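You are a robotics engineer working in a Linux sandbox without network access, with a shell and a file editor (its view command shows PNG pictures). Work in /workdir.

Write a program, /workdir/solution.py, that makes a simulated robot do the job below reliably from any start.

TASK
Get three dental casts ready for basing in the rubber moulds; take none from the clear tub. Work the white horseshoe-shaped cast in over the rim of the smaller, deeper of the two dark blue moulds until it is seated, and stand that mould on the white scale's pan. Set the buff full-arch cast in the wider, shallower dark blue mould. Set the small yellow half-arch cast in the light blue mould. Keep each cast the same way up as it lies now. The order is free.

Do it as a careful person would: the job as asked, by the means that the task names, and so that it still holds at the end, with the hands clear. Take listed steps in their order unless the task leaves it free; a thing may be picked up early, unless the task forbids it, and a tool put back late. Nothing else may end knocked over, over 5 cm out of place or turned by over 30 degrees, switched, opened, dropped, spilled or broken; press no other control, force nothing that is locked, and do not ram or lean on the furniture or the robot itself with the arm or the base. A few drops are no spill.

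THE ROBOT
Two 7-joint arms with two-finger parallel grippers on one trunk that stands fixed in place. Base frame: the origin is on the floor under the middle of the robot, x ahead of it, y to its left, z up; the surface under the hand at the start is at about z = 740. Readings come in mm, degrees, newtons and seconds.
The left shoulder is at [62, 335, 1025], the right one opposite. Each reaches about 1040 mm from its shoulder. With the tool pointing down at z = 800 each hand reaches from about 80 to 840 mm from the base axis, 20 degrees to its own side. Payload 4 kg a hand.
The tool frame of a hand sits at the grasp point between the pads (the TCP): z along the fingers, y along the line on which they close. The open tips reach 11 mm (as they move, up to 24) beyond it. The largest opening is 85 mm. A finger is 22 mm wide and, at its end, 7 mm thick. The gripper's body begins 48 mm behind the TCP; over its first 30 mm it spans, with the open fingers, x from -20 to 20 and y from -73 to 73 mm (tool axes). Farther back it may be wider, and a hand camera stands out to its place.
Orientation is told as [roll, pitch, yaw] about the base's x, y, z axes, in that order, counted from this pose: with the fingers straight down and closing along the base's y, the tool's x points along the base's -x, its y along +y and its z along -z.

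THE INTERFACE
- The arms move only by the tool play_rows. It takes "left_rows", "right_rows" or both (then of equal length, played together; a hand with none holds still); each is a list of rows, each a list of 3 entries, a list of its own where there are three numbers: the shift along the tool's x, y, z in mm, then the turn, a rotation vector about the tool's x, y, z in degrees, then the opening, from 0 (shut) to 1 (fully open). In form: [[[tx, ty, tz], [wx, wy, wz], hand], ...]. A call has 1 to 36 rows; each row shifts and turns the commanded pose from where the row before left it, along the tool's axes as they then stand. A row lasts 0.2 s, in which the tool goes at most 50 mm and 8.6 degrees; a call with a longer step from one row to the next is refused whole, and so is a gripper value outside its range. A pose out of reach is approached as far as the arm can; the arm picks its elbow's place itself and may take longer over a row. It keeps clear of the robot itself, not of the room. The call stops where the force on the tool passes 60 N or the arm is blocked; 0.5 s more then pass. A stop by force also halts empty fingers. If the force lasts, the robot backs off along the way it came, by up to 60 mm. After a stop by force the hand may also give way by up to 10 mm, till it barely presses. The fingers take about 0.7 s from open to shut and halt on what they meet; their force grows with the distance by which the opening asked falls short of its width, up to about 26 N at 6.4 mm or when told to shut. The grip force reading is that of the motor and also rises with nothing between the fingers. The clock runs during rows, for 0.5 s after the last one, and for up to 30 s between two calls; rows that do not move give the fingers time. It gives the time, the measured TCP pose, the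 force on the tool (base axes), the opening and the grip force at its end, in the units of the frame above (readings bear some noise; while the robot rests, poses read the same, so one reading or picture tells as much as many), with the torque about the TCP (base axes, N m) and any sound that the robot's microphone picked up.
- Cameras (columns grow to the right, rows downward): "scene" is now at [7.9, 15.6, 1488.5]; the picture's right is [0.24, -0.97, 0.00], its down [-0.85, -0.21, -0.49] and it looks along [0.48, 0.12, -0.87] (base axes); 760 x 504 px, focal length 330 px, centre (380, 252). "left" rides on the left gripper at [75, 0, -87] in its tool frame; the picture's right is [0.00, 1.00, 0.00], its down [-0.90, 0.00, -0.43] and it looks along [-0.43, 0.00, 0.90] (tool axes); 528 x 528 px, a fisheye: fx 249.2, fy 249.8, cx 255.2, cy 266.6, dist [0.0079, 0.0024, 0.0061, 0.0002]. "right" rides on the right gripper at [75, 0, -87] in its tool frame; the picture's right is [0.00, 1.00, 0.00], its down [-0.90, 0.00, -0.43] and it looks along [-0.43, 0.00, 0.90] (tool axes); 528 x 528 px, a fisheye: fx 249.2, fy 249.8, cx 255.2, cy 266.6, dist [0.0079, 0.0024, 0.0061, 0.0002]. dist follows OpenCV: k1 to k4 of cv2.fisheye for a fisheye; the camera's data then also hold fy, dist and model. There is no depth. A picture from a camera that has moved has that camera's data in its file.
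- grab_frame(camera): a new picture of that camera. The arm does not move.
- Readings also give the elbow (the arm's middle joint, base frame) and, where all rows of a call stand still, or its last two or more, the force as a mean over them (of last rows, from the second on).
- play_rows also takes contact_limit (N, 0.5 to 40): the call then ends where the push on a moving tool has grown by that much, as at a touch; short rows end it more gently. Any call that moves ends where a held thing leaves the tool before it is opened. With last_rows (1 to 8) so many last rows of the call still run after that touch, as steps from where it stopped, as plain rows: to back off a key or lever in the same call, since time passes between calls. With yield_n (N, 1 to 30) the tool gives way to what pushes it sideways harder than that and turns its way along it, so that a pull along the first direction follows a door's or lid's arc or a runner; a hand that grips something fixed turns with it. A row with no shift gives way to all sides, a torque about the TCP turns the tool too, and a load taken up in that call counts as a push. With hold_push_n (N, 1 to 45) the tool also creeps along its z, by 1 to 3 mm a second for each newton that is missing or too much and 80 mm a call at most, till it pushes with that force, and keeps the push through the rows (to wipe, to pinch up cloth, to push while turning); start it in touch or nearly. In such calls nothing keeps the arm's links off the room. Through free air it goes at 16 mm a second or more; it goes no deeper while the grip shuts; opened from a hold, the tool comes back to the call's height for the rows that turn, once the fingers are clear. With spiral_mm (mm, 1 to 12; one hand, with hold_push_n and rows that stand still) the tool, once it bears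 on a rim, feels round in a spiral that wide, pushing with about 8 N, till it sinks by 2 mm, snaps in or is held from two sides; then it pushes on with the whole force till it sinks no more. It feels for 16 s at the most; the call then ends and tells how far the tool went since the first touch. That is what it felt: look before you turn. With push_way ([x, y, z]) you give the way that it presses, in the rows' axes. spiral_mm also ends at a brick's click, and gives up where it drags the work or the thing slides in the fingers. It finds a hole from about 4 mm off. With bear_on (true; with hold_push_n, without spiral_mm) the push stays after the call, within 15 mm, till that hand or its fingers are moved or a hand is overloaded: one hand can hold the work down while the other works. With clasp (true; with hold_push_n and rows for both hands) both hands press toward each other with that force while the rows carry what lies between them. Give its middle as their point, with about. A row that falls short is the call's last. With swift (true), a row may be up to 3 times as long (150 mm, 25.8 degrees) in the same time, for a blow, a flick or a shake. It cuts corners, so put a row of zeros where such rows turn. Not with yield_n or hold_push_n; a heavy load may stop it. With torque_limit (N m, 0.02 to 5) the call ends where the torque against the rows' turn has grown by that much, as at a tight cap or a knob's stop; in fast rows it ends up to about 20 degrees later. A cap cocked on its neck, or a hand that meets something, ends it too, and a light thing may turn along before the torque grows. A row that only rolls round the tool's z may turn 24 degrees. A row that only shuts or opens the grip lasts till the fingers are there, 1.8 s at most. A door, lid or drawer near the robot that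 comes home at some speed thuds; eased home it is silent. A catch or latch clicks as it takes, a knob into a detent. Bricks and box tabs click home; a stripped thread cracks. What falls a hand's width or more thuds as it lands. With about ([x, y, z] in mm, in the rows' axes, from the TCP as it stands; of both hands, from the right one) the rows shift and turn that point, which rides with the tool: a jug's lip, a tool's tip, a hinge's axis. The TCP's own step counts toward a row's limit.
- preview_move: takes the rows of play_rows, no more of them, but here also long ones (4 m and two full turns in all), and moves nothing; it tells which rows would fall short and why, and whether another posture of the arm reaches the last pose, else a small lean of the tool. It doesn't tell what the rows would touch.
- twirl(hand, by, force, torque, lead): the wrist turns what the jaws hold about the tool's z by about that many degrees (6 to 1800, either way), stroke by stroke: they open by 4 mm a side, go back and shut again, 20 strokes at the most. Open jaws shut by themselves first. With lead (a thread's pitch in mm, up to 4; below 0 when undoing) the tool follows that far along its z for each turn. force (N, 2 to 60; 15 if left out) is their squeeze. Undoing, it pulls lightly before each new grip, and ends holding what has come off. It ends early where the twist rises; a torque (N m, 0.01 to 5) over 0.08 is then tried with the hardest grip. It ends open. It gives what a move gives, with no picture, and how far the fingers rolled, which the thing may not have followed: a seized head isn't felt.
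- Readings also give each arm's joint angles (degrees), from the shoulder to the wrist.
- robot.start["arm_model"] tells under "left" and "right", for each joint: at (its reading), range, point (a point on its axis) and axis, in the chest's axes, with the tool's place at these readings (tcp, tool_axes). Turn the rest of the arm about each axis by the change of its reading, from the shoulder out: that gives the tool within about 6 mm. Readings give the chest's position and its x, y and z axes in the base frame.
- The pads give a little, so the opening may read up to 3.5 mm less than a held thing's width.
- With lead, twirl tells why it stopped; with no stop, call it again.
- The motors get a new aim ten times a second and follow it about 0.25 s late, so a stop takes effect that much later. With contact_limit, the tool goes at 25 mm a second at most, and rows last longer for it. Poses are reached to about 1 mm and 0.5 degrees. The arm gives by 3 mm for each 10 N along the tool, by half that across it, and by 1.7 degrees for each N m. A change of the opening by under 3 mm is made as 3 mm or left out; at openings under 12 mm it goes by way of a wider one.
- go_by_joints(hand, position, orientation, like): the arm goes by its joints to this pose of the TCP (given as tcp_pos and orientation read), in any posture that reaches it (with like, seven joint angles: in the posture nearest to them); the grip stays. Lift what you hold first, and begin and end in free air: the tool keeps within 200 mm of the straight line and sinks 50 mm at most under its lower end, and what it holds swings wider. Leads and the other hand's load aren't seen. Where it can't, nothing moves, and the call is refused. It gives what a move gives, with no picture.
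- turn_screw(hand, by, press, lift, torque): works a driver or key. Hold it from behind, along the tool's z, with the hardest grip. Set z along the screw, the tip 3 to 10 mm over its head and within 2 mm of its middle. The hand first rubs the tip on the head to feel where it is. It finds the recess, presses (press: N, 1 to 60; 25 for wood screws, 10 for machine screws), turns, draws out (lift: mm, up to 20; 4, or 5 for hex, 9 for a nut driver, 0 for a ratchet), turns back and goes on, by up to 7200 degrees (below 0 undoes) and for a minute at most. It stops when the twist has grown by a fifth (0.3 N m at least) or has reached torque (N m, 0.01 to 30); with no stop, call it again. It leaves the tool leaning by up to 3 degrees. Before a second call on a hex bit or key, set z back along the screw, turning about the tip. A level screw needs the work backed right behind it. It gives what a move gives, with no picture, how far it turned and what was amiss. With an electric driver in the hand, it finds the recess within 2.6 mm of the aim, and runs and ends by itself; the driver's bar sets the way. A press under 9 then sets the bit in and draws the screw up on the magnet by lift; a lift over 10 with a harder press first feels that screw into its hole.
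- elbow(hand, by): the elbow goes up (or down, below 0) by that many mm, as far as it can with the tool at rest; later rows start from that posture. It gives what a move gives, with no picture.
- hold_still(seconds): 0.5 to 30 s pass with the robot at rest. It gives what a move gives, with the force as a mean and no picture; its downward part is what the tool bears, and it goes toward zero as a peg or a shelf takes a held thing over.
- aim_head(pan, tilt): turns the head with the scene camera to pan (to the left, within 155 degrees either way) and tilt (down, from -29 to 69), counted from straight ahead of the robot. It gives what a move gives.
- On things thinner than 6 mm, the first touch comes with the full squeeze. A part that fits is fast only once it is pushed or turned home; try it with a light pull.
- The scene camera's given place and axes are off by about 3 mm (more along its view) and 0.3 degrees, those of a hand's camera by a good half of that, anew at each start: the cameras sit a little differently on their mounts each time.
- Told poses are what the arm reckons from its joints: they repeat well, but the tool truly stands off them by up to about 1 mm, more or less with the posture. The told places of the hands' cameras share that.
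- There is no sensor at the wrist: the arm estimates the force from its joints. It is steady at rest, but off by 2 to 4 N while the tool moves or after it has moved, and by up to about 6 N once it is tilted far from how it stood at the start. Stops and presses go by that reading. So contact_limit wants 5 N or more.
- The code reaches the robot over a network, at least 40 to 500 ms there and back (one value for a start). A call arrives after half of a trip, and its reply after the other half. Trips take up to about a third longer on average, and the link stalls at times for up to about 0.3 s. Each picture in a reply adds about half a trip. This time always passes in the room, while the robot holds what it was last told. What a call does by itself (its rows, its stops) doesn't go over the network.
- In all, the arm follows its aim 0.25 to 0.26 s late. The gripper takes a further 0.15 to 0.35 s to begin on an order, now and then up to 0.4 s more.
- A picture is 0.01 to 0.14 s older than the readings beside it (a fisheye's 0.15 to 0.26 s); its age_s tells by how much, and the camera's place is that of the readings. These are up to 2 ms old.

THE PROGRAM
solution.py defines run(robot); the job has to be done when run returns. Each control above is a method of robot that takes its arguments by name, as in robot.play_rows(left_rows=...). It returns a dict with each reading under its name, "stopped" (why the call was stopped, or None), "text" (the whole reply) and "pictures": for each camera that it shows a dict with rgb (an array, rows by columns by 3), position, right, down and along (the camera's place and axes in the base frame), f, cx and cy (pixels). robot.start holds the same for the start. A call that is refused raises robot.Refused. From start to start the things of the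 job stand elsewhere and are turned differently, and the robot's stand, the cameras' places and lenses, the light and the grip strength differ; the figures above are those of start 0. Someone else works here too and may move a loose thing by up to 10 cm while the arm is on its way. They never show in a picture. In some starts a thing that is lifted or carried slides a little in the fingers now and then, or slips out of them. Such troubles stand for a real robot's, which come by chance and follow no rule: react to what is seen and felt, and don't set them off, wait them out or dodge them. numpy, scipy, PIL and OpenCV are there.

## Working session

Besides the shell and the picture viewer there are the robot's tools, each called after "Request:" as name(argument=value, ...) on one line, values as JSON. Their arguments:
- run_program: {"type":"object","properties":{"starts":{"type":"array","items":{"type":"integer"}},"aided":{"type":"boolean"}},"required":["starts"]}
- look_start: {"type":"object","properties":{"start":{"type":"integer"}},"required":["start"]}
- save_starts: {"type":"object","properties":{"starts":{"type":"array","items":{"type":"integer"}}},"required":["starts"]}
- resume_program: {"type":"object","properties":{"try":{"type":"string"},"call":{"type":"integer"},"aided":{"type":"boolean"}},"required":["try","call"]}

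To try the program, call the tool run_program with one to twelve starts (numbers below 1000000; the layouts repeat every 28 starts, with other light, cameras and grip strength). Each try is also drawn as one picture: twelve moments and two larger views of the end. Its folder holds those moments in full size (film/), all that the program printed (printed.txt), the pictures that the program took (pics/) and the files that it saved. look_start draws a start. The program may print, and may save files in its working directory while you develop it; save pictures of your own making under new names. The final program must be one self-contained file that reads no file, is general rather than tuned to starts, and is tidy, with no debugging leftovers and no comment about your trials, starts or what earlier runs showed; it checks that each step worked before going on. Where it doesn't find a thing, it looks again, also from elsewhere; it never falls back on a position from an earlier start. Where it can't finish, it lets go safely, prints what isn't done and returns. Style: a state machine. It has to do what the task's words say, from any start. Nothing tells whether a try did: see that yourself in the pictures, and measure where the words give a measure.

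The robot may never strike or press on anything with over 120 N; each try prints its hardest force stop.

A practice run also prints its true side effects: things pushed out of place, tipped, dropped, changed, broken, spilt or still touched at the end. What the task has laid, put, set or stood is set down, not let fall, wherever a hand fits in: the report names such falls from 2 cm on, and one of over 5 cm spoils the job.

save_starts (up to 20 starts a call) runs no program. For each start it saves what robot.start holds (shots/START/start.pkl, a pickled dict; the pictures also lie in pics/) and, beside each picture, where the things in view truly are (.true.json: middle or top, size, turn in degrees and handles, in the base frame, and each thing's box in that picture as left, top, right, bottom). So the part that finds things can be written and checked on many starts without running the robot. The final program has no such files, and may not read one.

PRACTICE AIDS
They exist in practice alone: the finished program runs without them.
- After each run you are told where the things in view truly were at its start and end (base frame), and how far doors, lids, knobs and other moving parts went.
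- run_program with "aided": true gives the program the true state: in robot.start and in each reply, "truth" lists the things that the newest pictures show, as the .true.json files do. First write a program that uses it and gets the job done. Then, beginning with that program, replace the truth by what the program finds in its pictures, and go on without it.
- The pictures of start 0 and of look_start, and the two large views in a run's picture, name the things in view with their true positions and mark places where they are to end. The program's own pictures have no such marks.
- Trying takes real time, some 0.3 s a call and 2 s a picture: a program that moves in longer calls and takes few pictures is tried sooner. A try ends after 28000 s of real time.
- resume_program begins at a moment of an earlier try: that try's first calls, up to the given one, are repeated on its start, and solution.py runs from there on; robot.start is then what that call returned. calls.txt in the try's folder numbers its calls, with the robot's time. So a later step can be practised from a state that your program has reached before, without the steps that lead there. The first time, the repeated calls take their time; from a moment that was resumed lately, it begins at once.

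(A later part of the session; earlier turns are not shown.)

```bash
cd /workdir; ls -la runs/030_start16 runs/031_start9 | head -30; cut -c1-150 runs/030_start16/log.txt | grep -v "see .* \(deep\|scale\|light\|yellow\|wide\)\|^approach\|^carry\|^lower\|^verify" | head -70
```

```text
runs/030_start16:
total 1316
drwxr-xr-x  2 agent agent    4096 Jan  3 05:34 .
drwxr-xr-x 80 agent agent    4096 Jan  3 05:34 ..
-rw-r--r--  1 agent agent    6456 Jan  1  1970 calls.txt
-rw-r--r--  1 agent agent 1233281 Jan  1  1970 film.png
-rw-r--r--  1 agent agent    6830 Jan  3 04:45 log.txt
-rw-r--r--  1 agent agent     368 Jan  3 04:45 printed.txt
-rw-r--r--  1 agent agent   80091 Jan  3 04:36 solution.py

runs/031_start9:
total 36956
drwxr-xr-x  2 agent agent     4096 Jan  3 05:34 .
drwxr-xr-x 80 agent agent     4096 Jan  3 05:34 ..
-rw-r--r--  1 agent agent     5870 Jan  1  1970 calls.txt
-rw-r--r--  1 agent agent  1244812 Jan  1  1970 film.png
-rw-r--r--  1 agent agent 36485058 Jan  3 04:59 log.pkl.gz
-rw-r--r--  1 agent agent     5469 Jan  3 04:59 log.txt
-rw-r--r--  1 agent agent      421 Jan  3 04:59 printed.txt
-rw-r--r--  1 agent agent    80091 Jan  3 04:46 solution.py
survey 2 t 136
    study whit@177:4 buff@108:2 yell:2 deep:3 wide:2 ligh:2 scal:1 tub [664.0, 520.0]
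    plan yellow cast yellow cast: left tilt 0 dir 98/2 cost 5.5 -> light blue mould [459.0, 4.0, 744.0, 65.0] cpu 0.0
grasp 20 t 177 w 81.9 j [9, 38, -23, 108, 22, 38, -10]
    feel 9 left 0.05 F [0.2, -1.8, 1.1] w 81.9 
    shut 64.7 20.6
    feel 7 left -0.25 F [0.4, -1.5, -0.3] w 64.7 
    plan buff cast buff cast: right tilt 0 dir 94/6 cost 1.0 -> None [500.0, 160.0, 762.0, -30.0, 65.0] cpu 0.0
    see 38 buff cast  [534.5, 96.4, 740.0, -160.5] 0.16 err [-4.5, 2.4, 17.0, 59.5] tilt 113
  !! lying 108 [539.1, 93.8, 740.0, 58.5] 0.45 err [0.1, -0.2, 17.0, -81.5] tilt 113
grasp 38 t 209 w 85.3 j [38, 56, -7, 61, 7, 64, 17]
    feel 9 left -0.04 F [0.6, 2.2, 1.7] w 85.3 
    shut 64.7 20.9
turn_over 43 t 218
    feel 7 left 14.7 F [1.6, 1.6, -4.2] w 64.7 touch
refind 51 t 244
    see 52 buff cast  [498.3, 163.3, 740.0, 66.8] 0.49 err [1.3, 1.3, 0.0, 0.8] tilt 0
    plan buff cast buff cast: left tilt 0 dir 22/13 cost 0.2 -> wide mould [671.0, 78.0, 744.0, 98.0] cpu 0.0
    see 55 buff cast  [496.0, 163.7, 740.0, 66.4] 0.56 err [-1.0, 1.7, 0.0, 0.4] tilt 0
grasp 55 t 250 w 73.6 j [14, 38, -10, 100, 9, 43, -28]
    feel 9 left -0.0 F [-1.2, -0.9, -0.1] w 73.6 
    shut 51.5 20.7
    see 59 buff cast  [496.0, 164.6, 740.0, 66.6] 0.53 err [-1.0, 1.6, 0.0, 0.6] tilt 0
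    see 62 buff cast HAND [582.6, 35.5, 783.4, 97.4] 0.54 err [-2.4, 0.5, 0.4, -0.6] tilt 0
    see 64 buff cast HAND [668.0, 76.3, 774.6, 98.3] 0.59 err [-4.0, -0.7, -2.4, 0.3] tilt 0
    feel 7 left -0.2 F [-0.5, 0.2, -0.1] w 51.5 
    see 69 buff cast  [672.6, 77.6, 744.0, 96.0] 0.39 err [-1.4, 0.6, 0.0, -1.0] tilt 0
    plan white cast white cast: left tilt 0 dir 90/14 cost 10.6 -> None [500.0, 160.0, 740.0, -60.0] cpu 2.0
    see 72 white cast  [600.2, 283.0, 740.0, -2.2] 0.2 err [-1.8, -6.0, 3.0, 179.8] tilt 176
  !! lying 177 [600.8, 289.2, 740.0, 89.2] 0.45 err [-1.2, 0.2, 3.0, -88.8] tilt 176
grasp 72 t 278 w 85.3 j [9, 45, 10, 85, -9, 51, -83]
    feel 9 left -0.25 F [0.1, -0.5, 1.1] w 85.3 
    shut 65.3 20.5
    feel 7 left 26.35 F [0.7, -1.0, 0.3] w 65.3 touch
refind 83 t 298
    see 84 white cast  [497.3, 167.0, 740.0, -150.0] 0.24 err [-1.7, 6.0, 3.0, 179.0] tilt 176
  !! lying 177 [500.1, 161.9, 740.0, -60.0] 0.4 err [1.1, 0.9, 3.0, -91.0] tilt 176
    plan white cast white cast: right tilt -45 dir 90/10 cost 4.6 -> None [500.0, 160.0, 775.0, 120.0, 80.0] cpu 0.1
    see 88 white cast  [488.0, 173.7, 740.0, -144.4] 0.09 err [-11.0, 12.7, 3.0, -175.4] tilt 176
  !! lying 177 [492.5, 165.4, 740.0, -48.8] 0.09 err [-6.5, 4.4, 3.0, -79.8] tilt 176
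  !! Setback('the white cast is not where it was seen')
recover 88 t 308 w 85.3 j [30, 63, 6, 64, -55, 69, -59]
survey 89 t 312
    study whit:none buff:2 yell:4 deep:2 wide:2 ligh:2 scal:1 tub [662.0, 522.0]
survey 105 t 336
    study whit@177:0 buff:1 yell:1 deep:2 wide:1 ligh:3 scal:3 tub [666.0, 518.0]
    plan white cast white cast: right tilt -35 dir 90/10 cost 6.4 -> None [500.0, 160.0, 775.0, 120.0, 80.0] cpu 0.0
    see 123 white cast  [492.0, 171.7, 740.0, -149.6] 0.13 err [-7.0, 10.7, 3.0, 179.4] tilt 176
  !! lying 177 [497.3, 159.1, 740.0, -52.5] 0.16 err [-1.7, -1.9, 3.0, -83.5] tilt 176
  !! Setback('the white cast is not where it was seen')
recover 123 t 383 w 85.3 j [31, 58, 0, 67, -42, 60, -71]
survey 124 t 386
    study whit:none buff:2 yell:4 deep:2 wide:2 ligh:3 scal:2 tub [666.0, 520.0]
survey 140 t 411
    study whit@177:1 buff:2 yell:4 deep:3 wide:1 ligh:2 scal:1 tub [662.0, 522.0]
    plan white cast white cast: right tilt -45 dir 90/10 cost 5.8 -> None [500.0, 160.0, 775.0, 120.0, 80.0] cpu 0.0
    see 158 white cast  [493.2, 154.7, 740.0, -141.0] 0.08 err [-5.8, -6.3, 3.0, -172.0] tilt 176
  !! lying 177 [500.0, 161.0, 740.0, -69.0] 0.08 err [1.0, 0.0, 3.0, -100.0] tilt 176
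  !! Setback('the white cast is not where it was seen')
recover 158 t 457 w 85.3 j [24, 63, -7, 63, -44, 65, -64]
survey 159 t 460
    study whit:none buff:2 yell:2 deep:2 wide:2 ligh:3 scal:3 tub [666.0, 516.0]
survey 175 t 485
    study whit@177:1 buff:3 yell:3 deep:2 wide:2 ligh:3 scal:2 tub [666.0, 520.0]
    plan white cast white cast: right tilt -35 dir 90/10 cost 7.6 -> None [500.0, 160.0, 775.0, 120.0, 80.0] cpu 0.0
    see 193 white cast  [492.0, 171.9, 740.0, -150.4] 0.13 err [-7.0, 10.9, 3.0, 178.6] tilt 176
  !! lying 177 [499.1, 160.5, 740.0, -63.0] 0.17 err [0.1, -0.5, 3.0, -94.0] tilt 176
  !! Setback('the white cast is not where it was seen')
recover 193 t 532 w 85.3 j [27, 59, -9, 66, -33, 57, -75]
survey 194 t 535
```

```bash
cd /workdir && ls && ls src dev && wc -l src/*.py && cat dev/mk.sh && cat src/a_geom.py src/b_models.py
```

```text
__pycache__
dev
pics
runs
shots
solution.py
src
start0
view
dev:
arm0.py
base.py
cam.py
crop.py
e1.py
e2.py
e3.py
e4.py
e5.py
ed.py
exp1.py
exp2.py
exp3.py
exp4.py
exp5.py
exp6.py
exp_tail.py
fit1.py
fitlib.py
fits.py
hook.py
lamp.py
lamp2.py
lamp3.py
lamp4.py
list.py
main.py
mk.sh
mont.py
o1.py
o2.py
pics.py
roll0.pkl.gz
sab.py
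sab2.py
sum.py
sv.py
t1.py
t10.py
t11.py
t12.py
t13.py
t14.py
t15.py
t16.py
t17.py
t18.py
t19.py
t2.py
t20.py
t21.py
t22.py
t23.py
t24.py
t25.py
t26.py
t27.py
t28.py
t29.py
t3.py
t30.py
t31.py
t4.py
t5.py
t6.py
t7.py
t8.py
t9.py
v1.py
v2.py
v3.py
vt.py
wq.npy
wt.py

src:
a_geom.py
b_models.py
c_vision.py
d_bench.py
e_arm.py
f_plan.py
g_job.py
   86 src/a_geom.py
  197 src/b_models.py
  229 src/c_vision.py
  313 src/d_bench.py
  135 src/e_arm.py
  194 src/f_plan.py
  354 src/g_job.py
 1508 total
cd /workdir; cat src/[a-g]_*.py > dev/main.py
if [ "$1" = final ]; then cp dev/main.py solution.py; else cat dev/main.py dev/hook.py > solution.py; fi
python3 -m py_compile solution.py
"""Sets three dental casts in their rubber moulds and stands the deep mould on the scale.

Lengths are in mm and angles in degrees, in the robot's base frame.
A thing's pose is [x, y, z of its foot, yaw]; a hand's pose is [x, y, z of the TCP, heading, tilt].
"""
import copy
import functools
import itertools
from collections import Counter, namedtuple

import cv2
import numpy as np
from scipy.spatial.transform import Rotation

BENCH = 740.0


# ---------------------------------------------------------------- geometry

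def wrap(angle):
    return (angle + 180.0) % 360.0 - 180.0


def unit(angle):
    return np.array([np.cos(np.radians(angle)), np.sin(np.radians(angle))])


def turn(points, angle):
    c, s = unit(angle)
    return np.asarray(points, float) @ np.array([[c, s], [-s, c]])


def bearing(vector):
    return np.degrees(np.arctan2(vector[1], vector[0]))


def gap(a, b):
    return float(np.hypot(a[0] - b[0], a[1] - b[1]))


def compose(frame, local):
    """The pose that `local` has when it is told in `frame`."""
    return np.array([*(frame[:2] + turn(local[:2], frame[3])), frame[2] + local[2], wrap(frame[3] + local[3])])


def relative(frame, pose):
    """`pose` as told in `frame`."""
    return np.array([*turn(pose[:2] - frame[:2], -frame[3]), pose[2] - frame[2], wrap(pose[3] - frame[3])])


def raised(pose, by):
    pose = np.array(pose, float)
    pose[2] += by
    return pose


def at_height(points, z):
    return np.c_[np.asarray(points, float), np.full(len(points), float(z))]


def circle(x, y, radius, n=12):
    return np.array([x, y]) + radius * unit(np.arange(n) * 360.0 / n).T


def tool_axes(heading, tilt):
    """Tool axes as columns. The camera is on the side of `heading`; `tilt` leans the fingers that way."""
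    (ch, sh), (ct, st) = unit(heading), unit(tilt)
    return np.array([[ch * ct, sh, ch * st], [sh * ct, -ch, sh * st], [st, 0.0, -ct]])


def tip_reach(opening):
    """How far the finger tips stand out beyond the TCP at this opening."""
    return np.sqrt(57.15 ** 2 - (opening / 2 - 5) ** 2) - 32.15


def project(pic, points):
    d = np.asarray(points, float) - np.asarray(pic['position'])
    x, y, z = (d @ np.asarray(pic[axis]) for axis in ('right', 'down', 'along'))
    if pic.get('model') == 'fisheye':
        r = np.hypot(x, y) + 1e-9
        theta = np.arctan2(r, z)
        scale = theta * np.polyval([*pic['dist'][::-1], 1.0], theta ** 2) / r
    else:
        scale = 1.0 / np.maximum(z, 1e-3)
    return np.stack([pic['f'] * scale * x + pic['cx'], pic.get('fy', pic['f']) * scale * y + pic['cy']], -1)


# ---------------------------------------------------------------- the things of the job

# A hold: the point between the pads, the direction of closing, the heights of the finger tips and of the contact
# over the thing's foot, its width there, the opening to come in with, a cost, and the steepest tilt of the hand.
Hold = namedtuple('Hold', 'x y direction low touch width opening cost steepest', defaults=(0, 40))


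class Shape:
    """A thing as convex parts in its own frame (z up from its foot), each drawn in one shade from -1 to 1."""

    def __init__(self, name, cue, outline, height, parts, least_score, floor=0.0, rim=0.0):
        self.name, self.cue, self.height, self.least_score = name, cue, height, least_score
        self.floor, self.rim = floor, rim
        self.outline = np.array(outline, float)
        self.bed = 0.96 * self.outline      # what is set in or on it has to lie within this
        self.yaws = (0.0, 180.0)            # the middle of the yaws that it may have, and their spread
        self.holds = []
        self.silhouette = None              # how a cast shows inside a mould
        self.roll, self.tumbles = 0.0, []   # how far it has rolled over, and the other ways in which it can lie
        self.marks = None                   # the ends of a row of teeth, or of the number, on its upper side
        self.perch = None                   # the stand-in for a cast that leans on this mould's rim
        self.points = np.vstack([points for points, _ in parts])
        self.radius = float(np.linalg.norm(self.points[:, :2], axis=1).max())
        ends = np.cumsum([len(points) for points, _ in parts])
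        self.parts = [(slice(end - len(points), end), shade) for end, (points, shade) in zip(ends, parts)]

    def placed(self, pose, points=None):
        points = self.points if points is None else points
        return np.c_[turn(points[:, :2], pose[3]), points[:, 2]] + pose[:3]

    def hull(self, pose):
        return self.placed(pose, prism(self.outline, 0, self.height))

    def spans(self, pose, polygon, points):
        """Whether all the points lie within that polygon of the thing at this pose."""
        local = turn(np.asarray(points)[:, :2] - pose[:2], -pose[3])
        return all(cv2.pointPolygonTest(polygon.astype(np.float32), point, False) > 0 for point in local.tolist())


def prism(outline, low, high, taper=1.0):
    return np.vstack([at_height(np.array(outline) * taper, low), at_height(outline, high)])


def mirrored(half):
    half = np.array(half, float)
    return np.vstack([half, half[::-1] * [-1, 1]])


def rubber_mould(name, outline, height, parts, floor, rim):
    shape = Shape(name, 'blue', outline, height, parts, 0.3, floor, rim)
    disc = circle(0, 0, 32)
    shape.perch = Shape('leaning cast', 'pale', disc, rim + 30, [(prism(disc, 0, rim + 30), 1)], np.inf)
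    shape.perch.holds = [Hold(x, 0, direction, rim + 3, rim + 9, 60, 85, cost, 25) for x, direction, cost
                         in ((3, 90, 0), (15, 90, 1), (3, 55, 1.5), (3, 125, 1.5), (0, 0, 2))]
    return shape


def dark_mould(name, half_rim, floor, height):
    rim = mirrored(half_rim)
    return rubber_mould(name, rim, height, [(prism(rim, 0, height, 0.925), 1)], floor, height)


def light_mould():
    rim = np.array([(-45.5, 22.5), (-14.5, 34), (43, 7.5), (26, -30), (3, -33.5), (-37, -18)])
    parts = [(prism(rim, 0, 17, 0.94), 1)]
    along = unit(bearing(rim[2] - rim[1]))
    for middle, z, radius in ((48.5, 19, 15), (7, 18.5, 7)):
        disc = circle(middle, z, radius)
        ear = np.c_[rim[1] + disc[:, :1] * along, disc[:, 1]]
        parts.append((np.vstack([ear, ear + [*turn(3 * along, -90), 0]]), 1))
    return rubber_mould('light blue mould', rim, 33, parts, 4, 17)


def plaster_cast(name, cue, outline, height, parts, least_score, solid, rolls):
    shape = Shape(name, cue, outline, height, parts, least_score)
    shape.silhouette = Shape(name, 'pale', outline, height, solid, 0.18)
    shape.tumbles = [overturned(shape, side, roll) for side, roll in rolls]
    return shape


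def overturned(cast, side, roll):
    """The cast as it lies when it has rolled by this angle toward that side of it, which becomes its +x."""
    solid = cast.silhouette
    foot = at_height(cast.outline, 5)
    along = turn(cast.outline, -side)[:, 1]
    points = solid.placed([0, 0, 0, -side], np.vstack([solid.points, foot[[along.argmax(), along.argmin()]]]))
    points[:, ::2] = turn(points[:, ::2], -roll)
    points -= [(points[:, 0].min() + points[:, 0].max()) / 2, 0, points[:, 2].min()]
    outline = cv2.convexHull(points[:, :2].astype(np.float32))[:, 0]
    width, length, height = np.ptp(points, axis=0)
    parts = [(points[part], 1) for part, _ in solid.parts]
    if cast.cue == 'relief':
        halo = at_height(circle(0, 0, 4, 6), 0)
        parts = [((part[:, None] + halo).reshape(-1, 3), -0.7) for part, _ in parts] + parts
    lying = Shape(cast.name, cast.cue, outline, height, parts, cast.least_score)
    x, y, z = points[-2:].mean(0)
    by_ends = Hold(x, y, bearing(points[-2] - points[-1]), max(z - 10, 2.5), z, length, min(length + 18, 85), 1)
    lying.roll = roll
    lying.holds = [by_ends, by_ends._replace(low=max(by_ends.low, 14), touch=max(z, 18), cost=0),
                   Hold(0, 0, 0, by_ends.low, by_ends.low + 6.5, width, width + 10, 1)]
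    return lying


def buff_cast():
    foot = np.array([(-12, 28.5), (2.5, 27), (16, 18.5), (25.5, 1), (30, -18.5), (27, -28.5), (22.5, -29.5),
                     (16, -24.5), (7.5, -14), (-6.5, -20), (-14.5, -23.5), (-25.5, -18.5), (-30.5, -6), (-29, 8),
                     (-20.5, 21.5)])
    teeth = [(-20, -11, 24, 4.8), (-18.5, -3.5, 24.5, 4.8), (-17, 3.5, 24.5, 3.9), (-15, 8.5, 25, 3.4),
             (-10.5, 14, 25.5, 3), (-6.5, 15.5, 27, 2.5), (14.5, 7, 25.5, 3.5), (18, 2, 25.5, 3),
             (20.5, -4, 24.5, 3.4), (22.5, -9.5, 24.5, 3.4), (24, -17, 23.5, 4.8), (26, -24.5, 24.5, 4.3)]
    pieces = [foot[i] for i in ([0, 1, 2, 3, 8, 12, 13, 14], [3, 4, 5, 6, 7, 8], [8, 9, 10, 11, 12])]
    parts = [(prism(piece, 0, 7), 1) for piece in pieces]
    parts += [(prism(circle(x, y, r, 8), 6, z), 1) for x, y, z, r in teeth]
    parts.append((np.vstack([prism(circle(x, y, 3, 8), 6, 17) for x, y in ((-6.5, 16.5), (4, 17), (14, 8))]), 1))
    gums = [(np.vstack([at_height(piece, 7), at_height(0.83 * piece + (2, -2.5), 17)]), 1) for piece in pieces]
    rolls = [(-108, 108), (30, 99), (156, 115), (66, 118), (-156, 102), (114, 118), (72, 178)]
    shape = plaster_cast('buff cast', 'yellow', foot, 28, parts, 0.25, parts + gums, rolls)
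    shape.marks = at_height([(15, 6), (25.5, -22)], 24)
    return shape


def yellow_cast():
    foot = np.array([(2, 32), (12, 26.5), (14, 17), (12.5, 0), (16, -24.5), (11, -31.5), (-1, -28.5), (-10, -18.5),
                     (-14.5, -9), (-17, 5.5), (-10.5, 24)])
    parts = [(prism(foot[i], 0, 10.5), 1) for i in ([0, 1, 2, 3, 9, 10], [3, 4, 5, 6, 7, 8, 9])]
    teeth = [(-6, 16.5, 20, 4.5), (-9, 1, 20.5, 4), (-6, -14.5, 21, 3)]
    parts.append((np.vstack([prism(circle(x, y, r, 8), 10, z) for x, y, z, r in teeth]), 1))
    shape = plaster_cast('yellow cast', 'yellow', foot, 22, parts, 0.25, parts, [(0, 156), (0, 80), (180, 110)])
    shape.marks = at_height([(4, 8), (7.5, 21)], 10.5)
    return shape


def white_cast():
    """White on a white bench, so drawn by its shading: dark flanks, a bright base and bright crowns."""
    outer = mirrored([(31, 26), (32, 11.5), (29, -3.5), (23.5, -14), (12, -25.5)])
    inner = mirrored([(19, 28.5), (16.5, 16.5), (13, 5), (9.5, -1.5), (7, -5)])
    teeth = [(-25, 14.5, 22, 5.8), (-23.6, 4, 22, 5.8), (-18.6, -3.7, 22, 3), (-13, -16.7, 22.5, 3),
             (-7.6, -20, 23, 2.3), (25.5, 15, 21.5, 5.8), (23.7, 4.7, 21.5, 5.8), (20, -3.3, 21, 3.4),
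             (16.5, -9.4, 21, 3.4), (14, -15.7, 23.5, 3), (8.2, -19, 23, 2.3), (3.2, -21.3, 23.5, 2.3)]
    across = (outer - inner) / np.linalg.norm(outer - inner, axis=1)[:, None]
    ends = np.zeros_like(outer)
    ends[[0, -1], 1] = 3

    def band(a, b, low, high, shade):
        return [(prism(np.vstack([a[i:i + 2], b[i:i + 2]]), low, high), shade) for i in range(len(a) - 1)]

    parts = band(outer + 4 * across + ends, inner - 4 * across + ends, 0, 6.5, -0.7)
    parts += band(outer, inner, 8.5, 8.5, 0.85) + band(outer - 5.5 * across, inner + 4 * across, 14.5, 14.5, 0.15)
    parts += [(prism(circle(x, y, r, 8), z - 5, z - 2), -0.5) for x, y, z, r in teeth]
    parts += [(at_height(circle(x, y, r - 1, 8), z), 0.85) for x, y, z, r in teeth]
    solid = band(outer, inner, 0, 9, 1) + [(prism(circle(x, y, r, 8), 9, z), 1) for x, y, z, r in teeth]
    outline = np.vstack([outer + 2 * across, inner[::-1]])
    shape = plaster_cast('white cast', 'relief', outline, 24, parts, 0.18, solid, [(-90, 177)])
    shape.marks = at_height([(25.5, 15), (16, -11)], 21.5)
    return shape


def scale():
    """Known by its tare button and by its display, which is the origin and lies on the robot's side."""
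    display = [(-30, -12), (30, -12), (30, 12), (-30, 12)]
    parts = [(at_height(display, 18), 0.8), (at_height(circle(55, 0, 9), 19), 1)]
    shape = Shape('scale', 'ink', mirrored([(85, -24), (85, 196)]), 18, parts, 0.32, 18, 18)
    shape.bed, shape.yaws = mirrored([(70, 34), (70, 174)]), (-90.0, 70.0)
    return shape


SURE = 1.3      # a score this many times a shape's least one leaves no doubt
WHITE, BUFF, YELLOW, LIGHT, SCALE = white_cast(), buff_cast(), yellow_cast(), light_mould(), scale()
DEEP = dark_mould('deep mould', [(25.5, 37.5), (38, 30.5), (41, -2), (24, -28), (0, -37)], 3, 28)
WIDE = dark_mould('wide mould', [(30, 44), (45, 36), (48, -2.5), (29, -33), (0, -44)], 4, 20)

MOULDS, CASTS = (LIGHT, WIDE, DEEP), (BUFF, YELLOW, WHITE)

WHITE.holds = [Hold(0, 12, 0, 14, 19, 61, 80), Hold(0, -16, 90, 2.5, 6, 32, 50, 3, 10)]
BUFF.holds = [Hold(-4, -1, 22, 13, 20, 52, 74), Hold(2, -16, -14, 14, 19, 60, 80, 0.2),
              Hold(4, -9, 150, 11.5, 18, 65, 84, 0.2), Hold(8.5, -3.5, 130, 12.5, 18, 63.5, 84, 0.4),
              Hold(-2, -5, 22, 2.5, 5, 56, 74), Hold(0, -11, 5, 2.5, 5, 59, 76), Hold(-3, -2, 42, 2.5, 5, 56, 74),
              Hold(-4.5, 1, 60, 2.5, 5, 54, 74, 1.5)]
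YELLOW.holds = [Hold(-1, 2, 0, 2.5, 5, 33, 50), Hold(6.5, 0, 98, 2.5, 5, 65, 82, 2)]
DEEP.holds = [Hold(0, 0, 90, 10, 25, 74.5, 85), Hold(8, 2, 69, 10, 25, 78.5, 85, 5),
              Hold(-8, 2, 111, 10, 25, 78.5, 85, 5), Hold(0, 3, 0, 10, 25, 82, 85, 12)]
PRESSES = [Hold(0, 4, 0, 22, 22, 42, 42), Hold(3, -20, 0, 23.5, 23.5, 12, 12)]

# A seat: the pose at which a thing fits, a cost, and the hold that would bring a finger down on the mould's ears.
Seat = namedtuple('Seat', 'pose cost barred', defaults=(0, None))
# A task: what goes onto what, and the seats for it, each with its x, y and yaw in the target's frame.
Task = namedtuple('Task', 'thing target seats')
TASKS = [
    Task(YELLOW, LIGHT, [Seat((-5.5, -2.5, 69), 0, YELLOW.holds[1]), Seat((-3.5, 2, -130), 2, YELLOW.holds[0])]),
    Task(BUFF, WIDE, [Seat((0.5, 4, -170)), Seat((-4, -0.5, 170), 0.5), Seat((2.5, 3.5, -150), 0.5),
                      Seat((3, 2, -130), 1), Seat((6, 3, -110), 1), Seat((7, 3, -90), 1), Seat((-4, 5.5, 0), 1),
                      Seat((-4, 7.5, 30), 0.5), Seat((-4, 7, 45), 0.5), Seat((-3, 6, 70), 0.3), Seat((0, 2, 90), 0.5)]),
    Task(WHITE, DEEP, [Seat((0, 1.8, 0))]),
    Task(DEEP, SCALE, [Seat((0, 104, yaw)) for yaw in range(-180, 180, 15)]),
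]
```

```bash
cd /workdir && cat src/c_vision.py
```

```text
# ---------------------------------------------------------------- seeing

def hand_boxes(opening):
    """The fingers and the palm as boxes in the tool frame: (x, y, z) ranges."""
    tip, half = tip_reach(opening), opening / 2
    boxes = []
    for side in (1, -1):
        boxes += [((-11, 11), (side * half, side * (half + 7)), (tip - 12, tip)),
                  ((-11, 11), (side * half, side * (half + 14)), (tip - 38, tip - 12)),
                  ((-20, 20), (side * (half - 4), side * (half + 31)), (tip - 70, tip - 42))]
    return boxes + [((-22, 22), (-50, 50), (-78, -58))]


def box_points(box, pitch):
    axes = [np.linspace(a, b, int(abs(b - a) / pitch) + 2) for a, b in box]
    return np.stack(np.meshgrid(*axes), -1).reshape(-1, 3)


class Photo:
    """A picture with the mask of what is neither the robot's own hand nor outside the lens."""

    def __init__(self, pic, arm=None):
        self.pic = pic
        self.eye = np.array(pic['position'], float)
        self.rgb = pic['rgb'].astype(np.float32)
        self.clear = np.zeros(self.rgb.shape[:2], np.uint8)
        if arm is None:
            self.clear[3:-3, 3:-3] = 255
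            return
        cv2.circle(self.clear, (round(pic['cx']), round(pic['cy'])), round(1.12 * pic['f']), 255, -1)
        self.clear[round(pic['cy'] + 0.56 * pic['f']):] = 0
        for box in hand_boxes(arm.width):
            corners = project(pic, arm.tcp + box_points(box, 12) @ arm.axes.T)
            cv2.fillConvexPoly(self.clear, cv2.convexHull(corners.round().astype(np.int32)), 0)
        self.clear = cv2.erode(self.clear, np.ones((7, 7), np.uint8))

    def cover(self, points):
        hull = cv2.convexHull(project(self.pic, points).clip(-2000, 3000).round().astype(np.int32))
        return cv2.fillConvexPoly(np.zeros_like(self.clear), hull, 255)

    def masked(self, mask):
        photo = copy.copy(self)
        photo.clear = self.clear & mask
        return photo

    def within(self, points):
        """The same photo with only the solid that these points span left clear."""
        return self.masked(self.cover(points))

    def without(self, points):
        """The same photo with the solid that these points span masked out."""
        return self.masked(~cv2.dilate(self.cover(points), np.ones((9, 9), np.uint8)))


class Patch:
    """A square of a photo, resampled as it falls on a level plane: columns along x, rows along y."""

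    def __init__(self, photo, middle, z, half, density):
        self.eye, self.z, self.density = photo.eye, z, density
        self.size = int(2 * half * density)
        self.corner = np.array(middle[:2], float) - half
        x, y = np.meshgrid(*(c + np.arange(self.size) / density for c in self.corner))
        uv = project(photo.pic, np.stack([x, y, np.full_like(x, z)], -1)).astype(np.float32)
        self.rgb = cv2.remap(photo.rgb, uv, None, cv2.INTER_CUBIC).clip(1, 255)
        self.clear = cv2.remap(photo.clear, uv, None, cv2.INTER_NEAREST).astype(np.float32) / 255
        depth = self.eye[2] - z
        spread = (x - self.eye[0]) ** 2 + (y - self.eye[1]) ** 2 + depth ** 2
        self.weight = (self.clear * photo.pic['f'] * depth / spread).astype(np.float32)

    def blur(self, image, mm):
        return cv2.GaussianBlur(image, (0, 0), mm * self.density)

    def mean(self, image, mm):
        """The local mean over the clear pixels."""
        return self.blur(image * self.clear, mm) / (self.blur(self.clear, mm) + 1e-4)

    def cue(self, kind):
        """How much each pixel speaks for a colour, for print or for a raised detail: -1 to 1."""
        light = np.log(self.rgb.mean(2))
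        if kind == 'relief':
            return np.tanh((self.mean(light, 0.5) - self.mean(light, 2.5)) / 0.06)
        if kind == 'ink':
            paper = cv2.morphologyEx(self.mean(light, 1.5), cv2.MORPH_CLOSE, np.ones((int(40 * self.density),) * 2))
            return np.clip((paper - self.mean(light, 0.7) - 0.11) / 0.07, -1, 1)
        r, g, b = cv2.split(self.blur(self.rgb, 0.5))
        blue, yellow = (b - r) / (b + r + 10), (g - b) / (g + b + 10)
        if kind == 'cyan':
            return np.clip(((g - r) / (g + r + 10) - 0.17) / 0.08, -1, 1)
        if kind == 'pale':
            return np.clip((0.2 - blue) / 0.15, -1, 1)
        grey = (np.abs(blue) < 0.2) & (self.clear > 0)
        if grey.sum() < 50:
            grey = np.ones_like(grey)
        if kind == 'blue':
            return np.clip((blue - np.median(blue[grey]) - 0.15) / 0.1, -1, 1)
        return np.clip((yellow - np.median(yellow[grey]) - 0.06) / 0.05, -1, 1)

    def pixels(self, points):
        ray = points - self.eye
        spot = self.eye[:2] + ray[:, :2] * ((self.z - self.eye[2]) / ray[:, 2])[:, None]
        return (spot - self.corner) * self.density

    def draw(self, shape, pose):
        """The shape at pose (x, y, z of its foot, yaw) as this patch would show it."""
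        pixels = (16 * self.pixels(shape.placed(pose))).round().astype(np.int32)
        image = np.full((self.size, self.size), 128, np.uint8)
        for part, shade in shape.parts:
            cv2.fillConvexPoly(image, cv2.convexHull(pixels[part]), int(128 + 127 * shade), cv2.LINE_AA, 4)
        return image.astype(np.float32) - 128

    def edges(self, image):
        return image - self.blur(image, 3.0)


def climb(merit, start, steps, halvings=3):
    """Pattern search for the greatest merit."""
    best, value = np.array(start, float), merit(start)
    for scale_down in range(halvings + 1):
        for _ in range(12):
            before = value
            for move in np.diag(steps)[np.nonzero(steps)] / 2 ** scale_down:
                for trial in (best + move, best - move):
                    trial_value = merit(trial)
                    if trial_value > value:
                        best, value = trial, trial_value
                        break
            if value == before:
                break
    return best


def best_views(shape, photos, pose):
    """The photos, three at most, that show a thing at this place most sharply."""
    z = pose[2] + 0.6 * shape.height
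    views = [(float(Patch(photo, pose, z, shape.radius + 15, 0.2).weight.mean()), photo) for photo in photos]
    views.sort(key=lambda view: -view[0])
    return [photo for weight, photo in views[:3] if weight > 0.4 * views[0][0]]


def locate(shape, photo, guess, shift, swing=None, density=1.5, free_height=False):
    """Fits the shape within `shift` mm and `swing` degrees of the guess. Gives its pose and a score up to 1."""
    guess = np.array(guess, float)
    if swing is None:
        guess[3], swing = shape.yaws
    margin = int(shift * density)
    half = shape.radius + 0.6 * shape.height + 8 + shift
    patch = Patch(photo, guess, guess[2] + 0.6 * shape.height, half, density)
    cue = patch.cue(shape.cue)
    cue = (cue - patch.mean(cue, 8.0)) * patch.weight
    field = patch.edges(cue)

    def merit(pose):
        return float(np.vdot(patch.draw(shape, pose), field))

    starts = []
    core = np.s_[margin:patch.size - margin]
    for yaw in guess[3] + np.arange(-swing, swing + 1, min(7.5, 350 / shape.radius)):
        pose = np.array([*guess[:3], yaw])
        _, value, _, where = cv2.minMaxLoc(cv2.matchTemplate(field, patch.draw(shape, pose)[core, core], cv2.TM_CCORR))
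        pose[:2] += (np.array(where) - margin) / density
        starts.append((value, pose))
    starts.sort(key=lambda start: -start[0])
    rivals = [pose for _, pose in starts if abs(wrap(pose[3] - starts[0][1][3])) > 25][:1]
    fits = [climb(merit, pose, [1.0, 1.0, 0.0, 3.0]) for pose in [starts[0][1]] + rivals]
    pose = max(fits, key=merit)
    if free_height:
        ray = (pose[:3] + [0, 0, 0.6 * shape.height] - patch.eye)
        ray = np.append(ray / ray[2], 0.0)
        fits = [climb(merit, pose + dz * ray, [0.5, 0.5, 0.0, 1.0], 1) for dz in np.arange(-10, 10.1, 2)]
        pose = max(fits, key=lambda fit: merit(fit) * (1 - abs(fit[2] - guess[2]) / 60))
    pose[3] = wrap(pose[3])
    drawn = patch.edges(patch.draw(shape, pose))
    seen = max(np.vdot(np.abs(drawn), patch.weight), 0.4 * np.abs(drawn).sum() * patch.weight.max(), 1e-6)
    return pose, float(np.vdot(drawn, cue) / seen)


def legibility(cast, photo, pose):
    """What speaks for the cast being right way up, as a score: fine dark strokes where its teeth or number belong."""
    ends = cast.placed(pose, cast.marks)
    patch = Patch(photo, ends.mean(0), ends[0, 2], 22, 2.0)
    strokes = cv2.morphologyEx(patch.blur(np.log(patch.rgb.mean(2)), 0.45), cv2.MORPH_BLACKHAT, np.ones((9, 9)))
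    strip = cv2.line(np.zeros_like(patch.clear), *patch.pixels(ends).round().astype(int).tolist(), 1, 9) * patch.clear
    return float(np.clip(7 * (strokes[strip > 0].mean() - 0.042), -0.2, 0.12)) if strip.sum() > 100 else 0.0


def recognise(shape, photo, guess, shift):
    """Fits each way in which the thing can lie, and gives the best with its pose and score."""
    upright = shape, *locate(shape, photo, guess, shift)
    if not shape.tumbles:
        return upright
    rival = max(((lying, *locate(lying, photo, guess, shift)) for lying in shape.tumbles), key=lambda fit: fit[2])
    return rival if rival[2] > upright[2] + legibility(shape, photo, upright[1]) else upright


def shows_through(mould, photo, pose):
    """For a mould that the load hides: whether its blue shows at this pose, and nowhere just outside it."""
    patch = Patch(photo, pose, pose[2] + mould.rim, mould.radius + 20, 1.0)
    blue = (patch.cue('blue') > 0) & (patch.clear > 0)
    away = cv2.distanceTransform((patch.draw(mould, pose) <= 0).astype(np.uint8), cv2.DIST_L2, 3)
    return blue[away == 0].sum() > 400 and blue[(away > 4) & (away < 9)].sum() < 20


def overhang(mould, photo, guess):
    """Where something pale lies across a mould's rim: its middles over the mouth and over the rim, if there is any."""
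    pose, score = locate(mould, photo, guess, 10, 5)
    patch = Patch(photo, pose, pose[2] + mould.rim, mould.radius + 8, 1.5)
    light = patch.rgb.mean(2)
    pale = (patch.cue('pale') > 0) & (patch.clear > 0) & (light > 0.3 * np.percentile(light, 90))
    corners = [patch.pixels(mould.placed(pose, at_height(0.98 * mould.outline, mould.rim))).round().astype(np.int32)]
    blank = np.zeros(pale.shape, np.uint8)
    rim, mouth = cv2.polylines(blank.copy(), corners, True, 1), cv2.fillPoly(blank, corners, 1)
    pale = cv2.erode(pale.astype(np.uint8), np.ones((7, 7)))
    if score < mould.least_score or (pale * rim).sum() < 14 * patch.density:
        return None
    middles = [np.argwhere(pale * mask).mean(0)[::-1] / patch.density for mask in (mouth, rim)]
    return turn(patch.corner + middles - pose[:2], -pose[3])


def identify(shape, photos, guess):
    """Looks for the shape around the guess in the photos that show that place best, and averages what they tell."""
    views = best_views(shape, photos, guess)
    fits = [locate(shape, photo, guess, 30, density=0.75) for photo in views[:2]]
    pose, score = max(fits, key=lambda fit: fit[1], default=(np.array(guess, float), 0.0))
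    if score < shape.least_score or len(views) == 1:
        return pose, score
    fits = sorted((locate(shape, photo, pose, 10, 5) for photo in views), key=lambda fit: -fit[1])
    offsets = [relative(pose, fit) for fit, score in fits if score >= 0.7 * fits[0][1]] or [np.zeros(4)]
    return compose(pose, np.mean(offsets, 0)), (fits[0][1] + fits[1][1]) / 2
```

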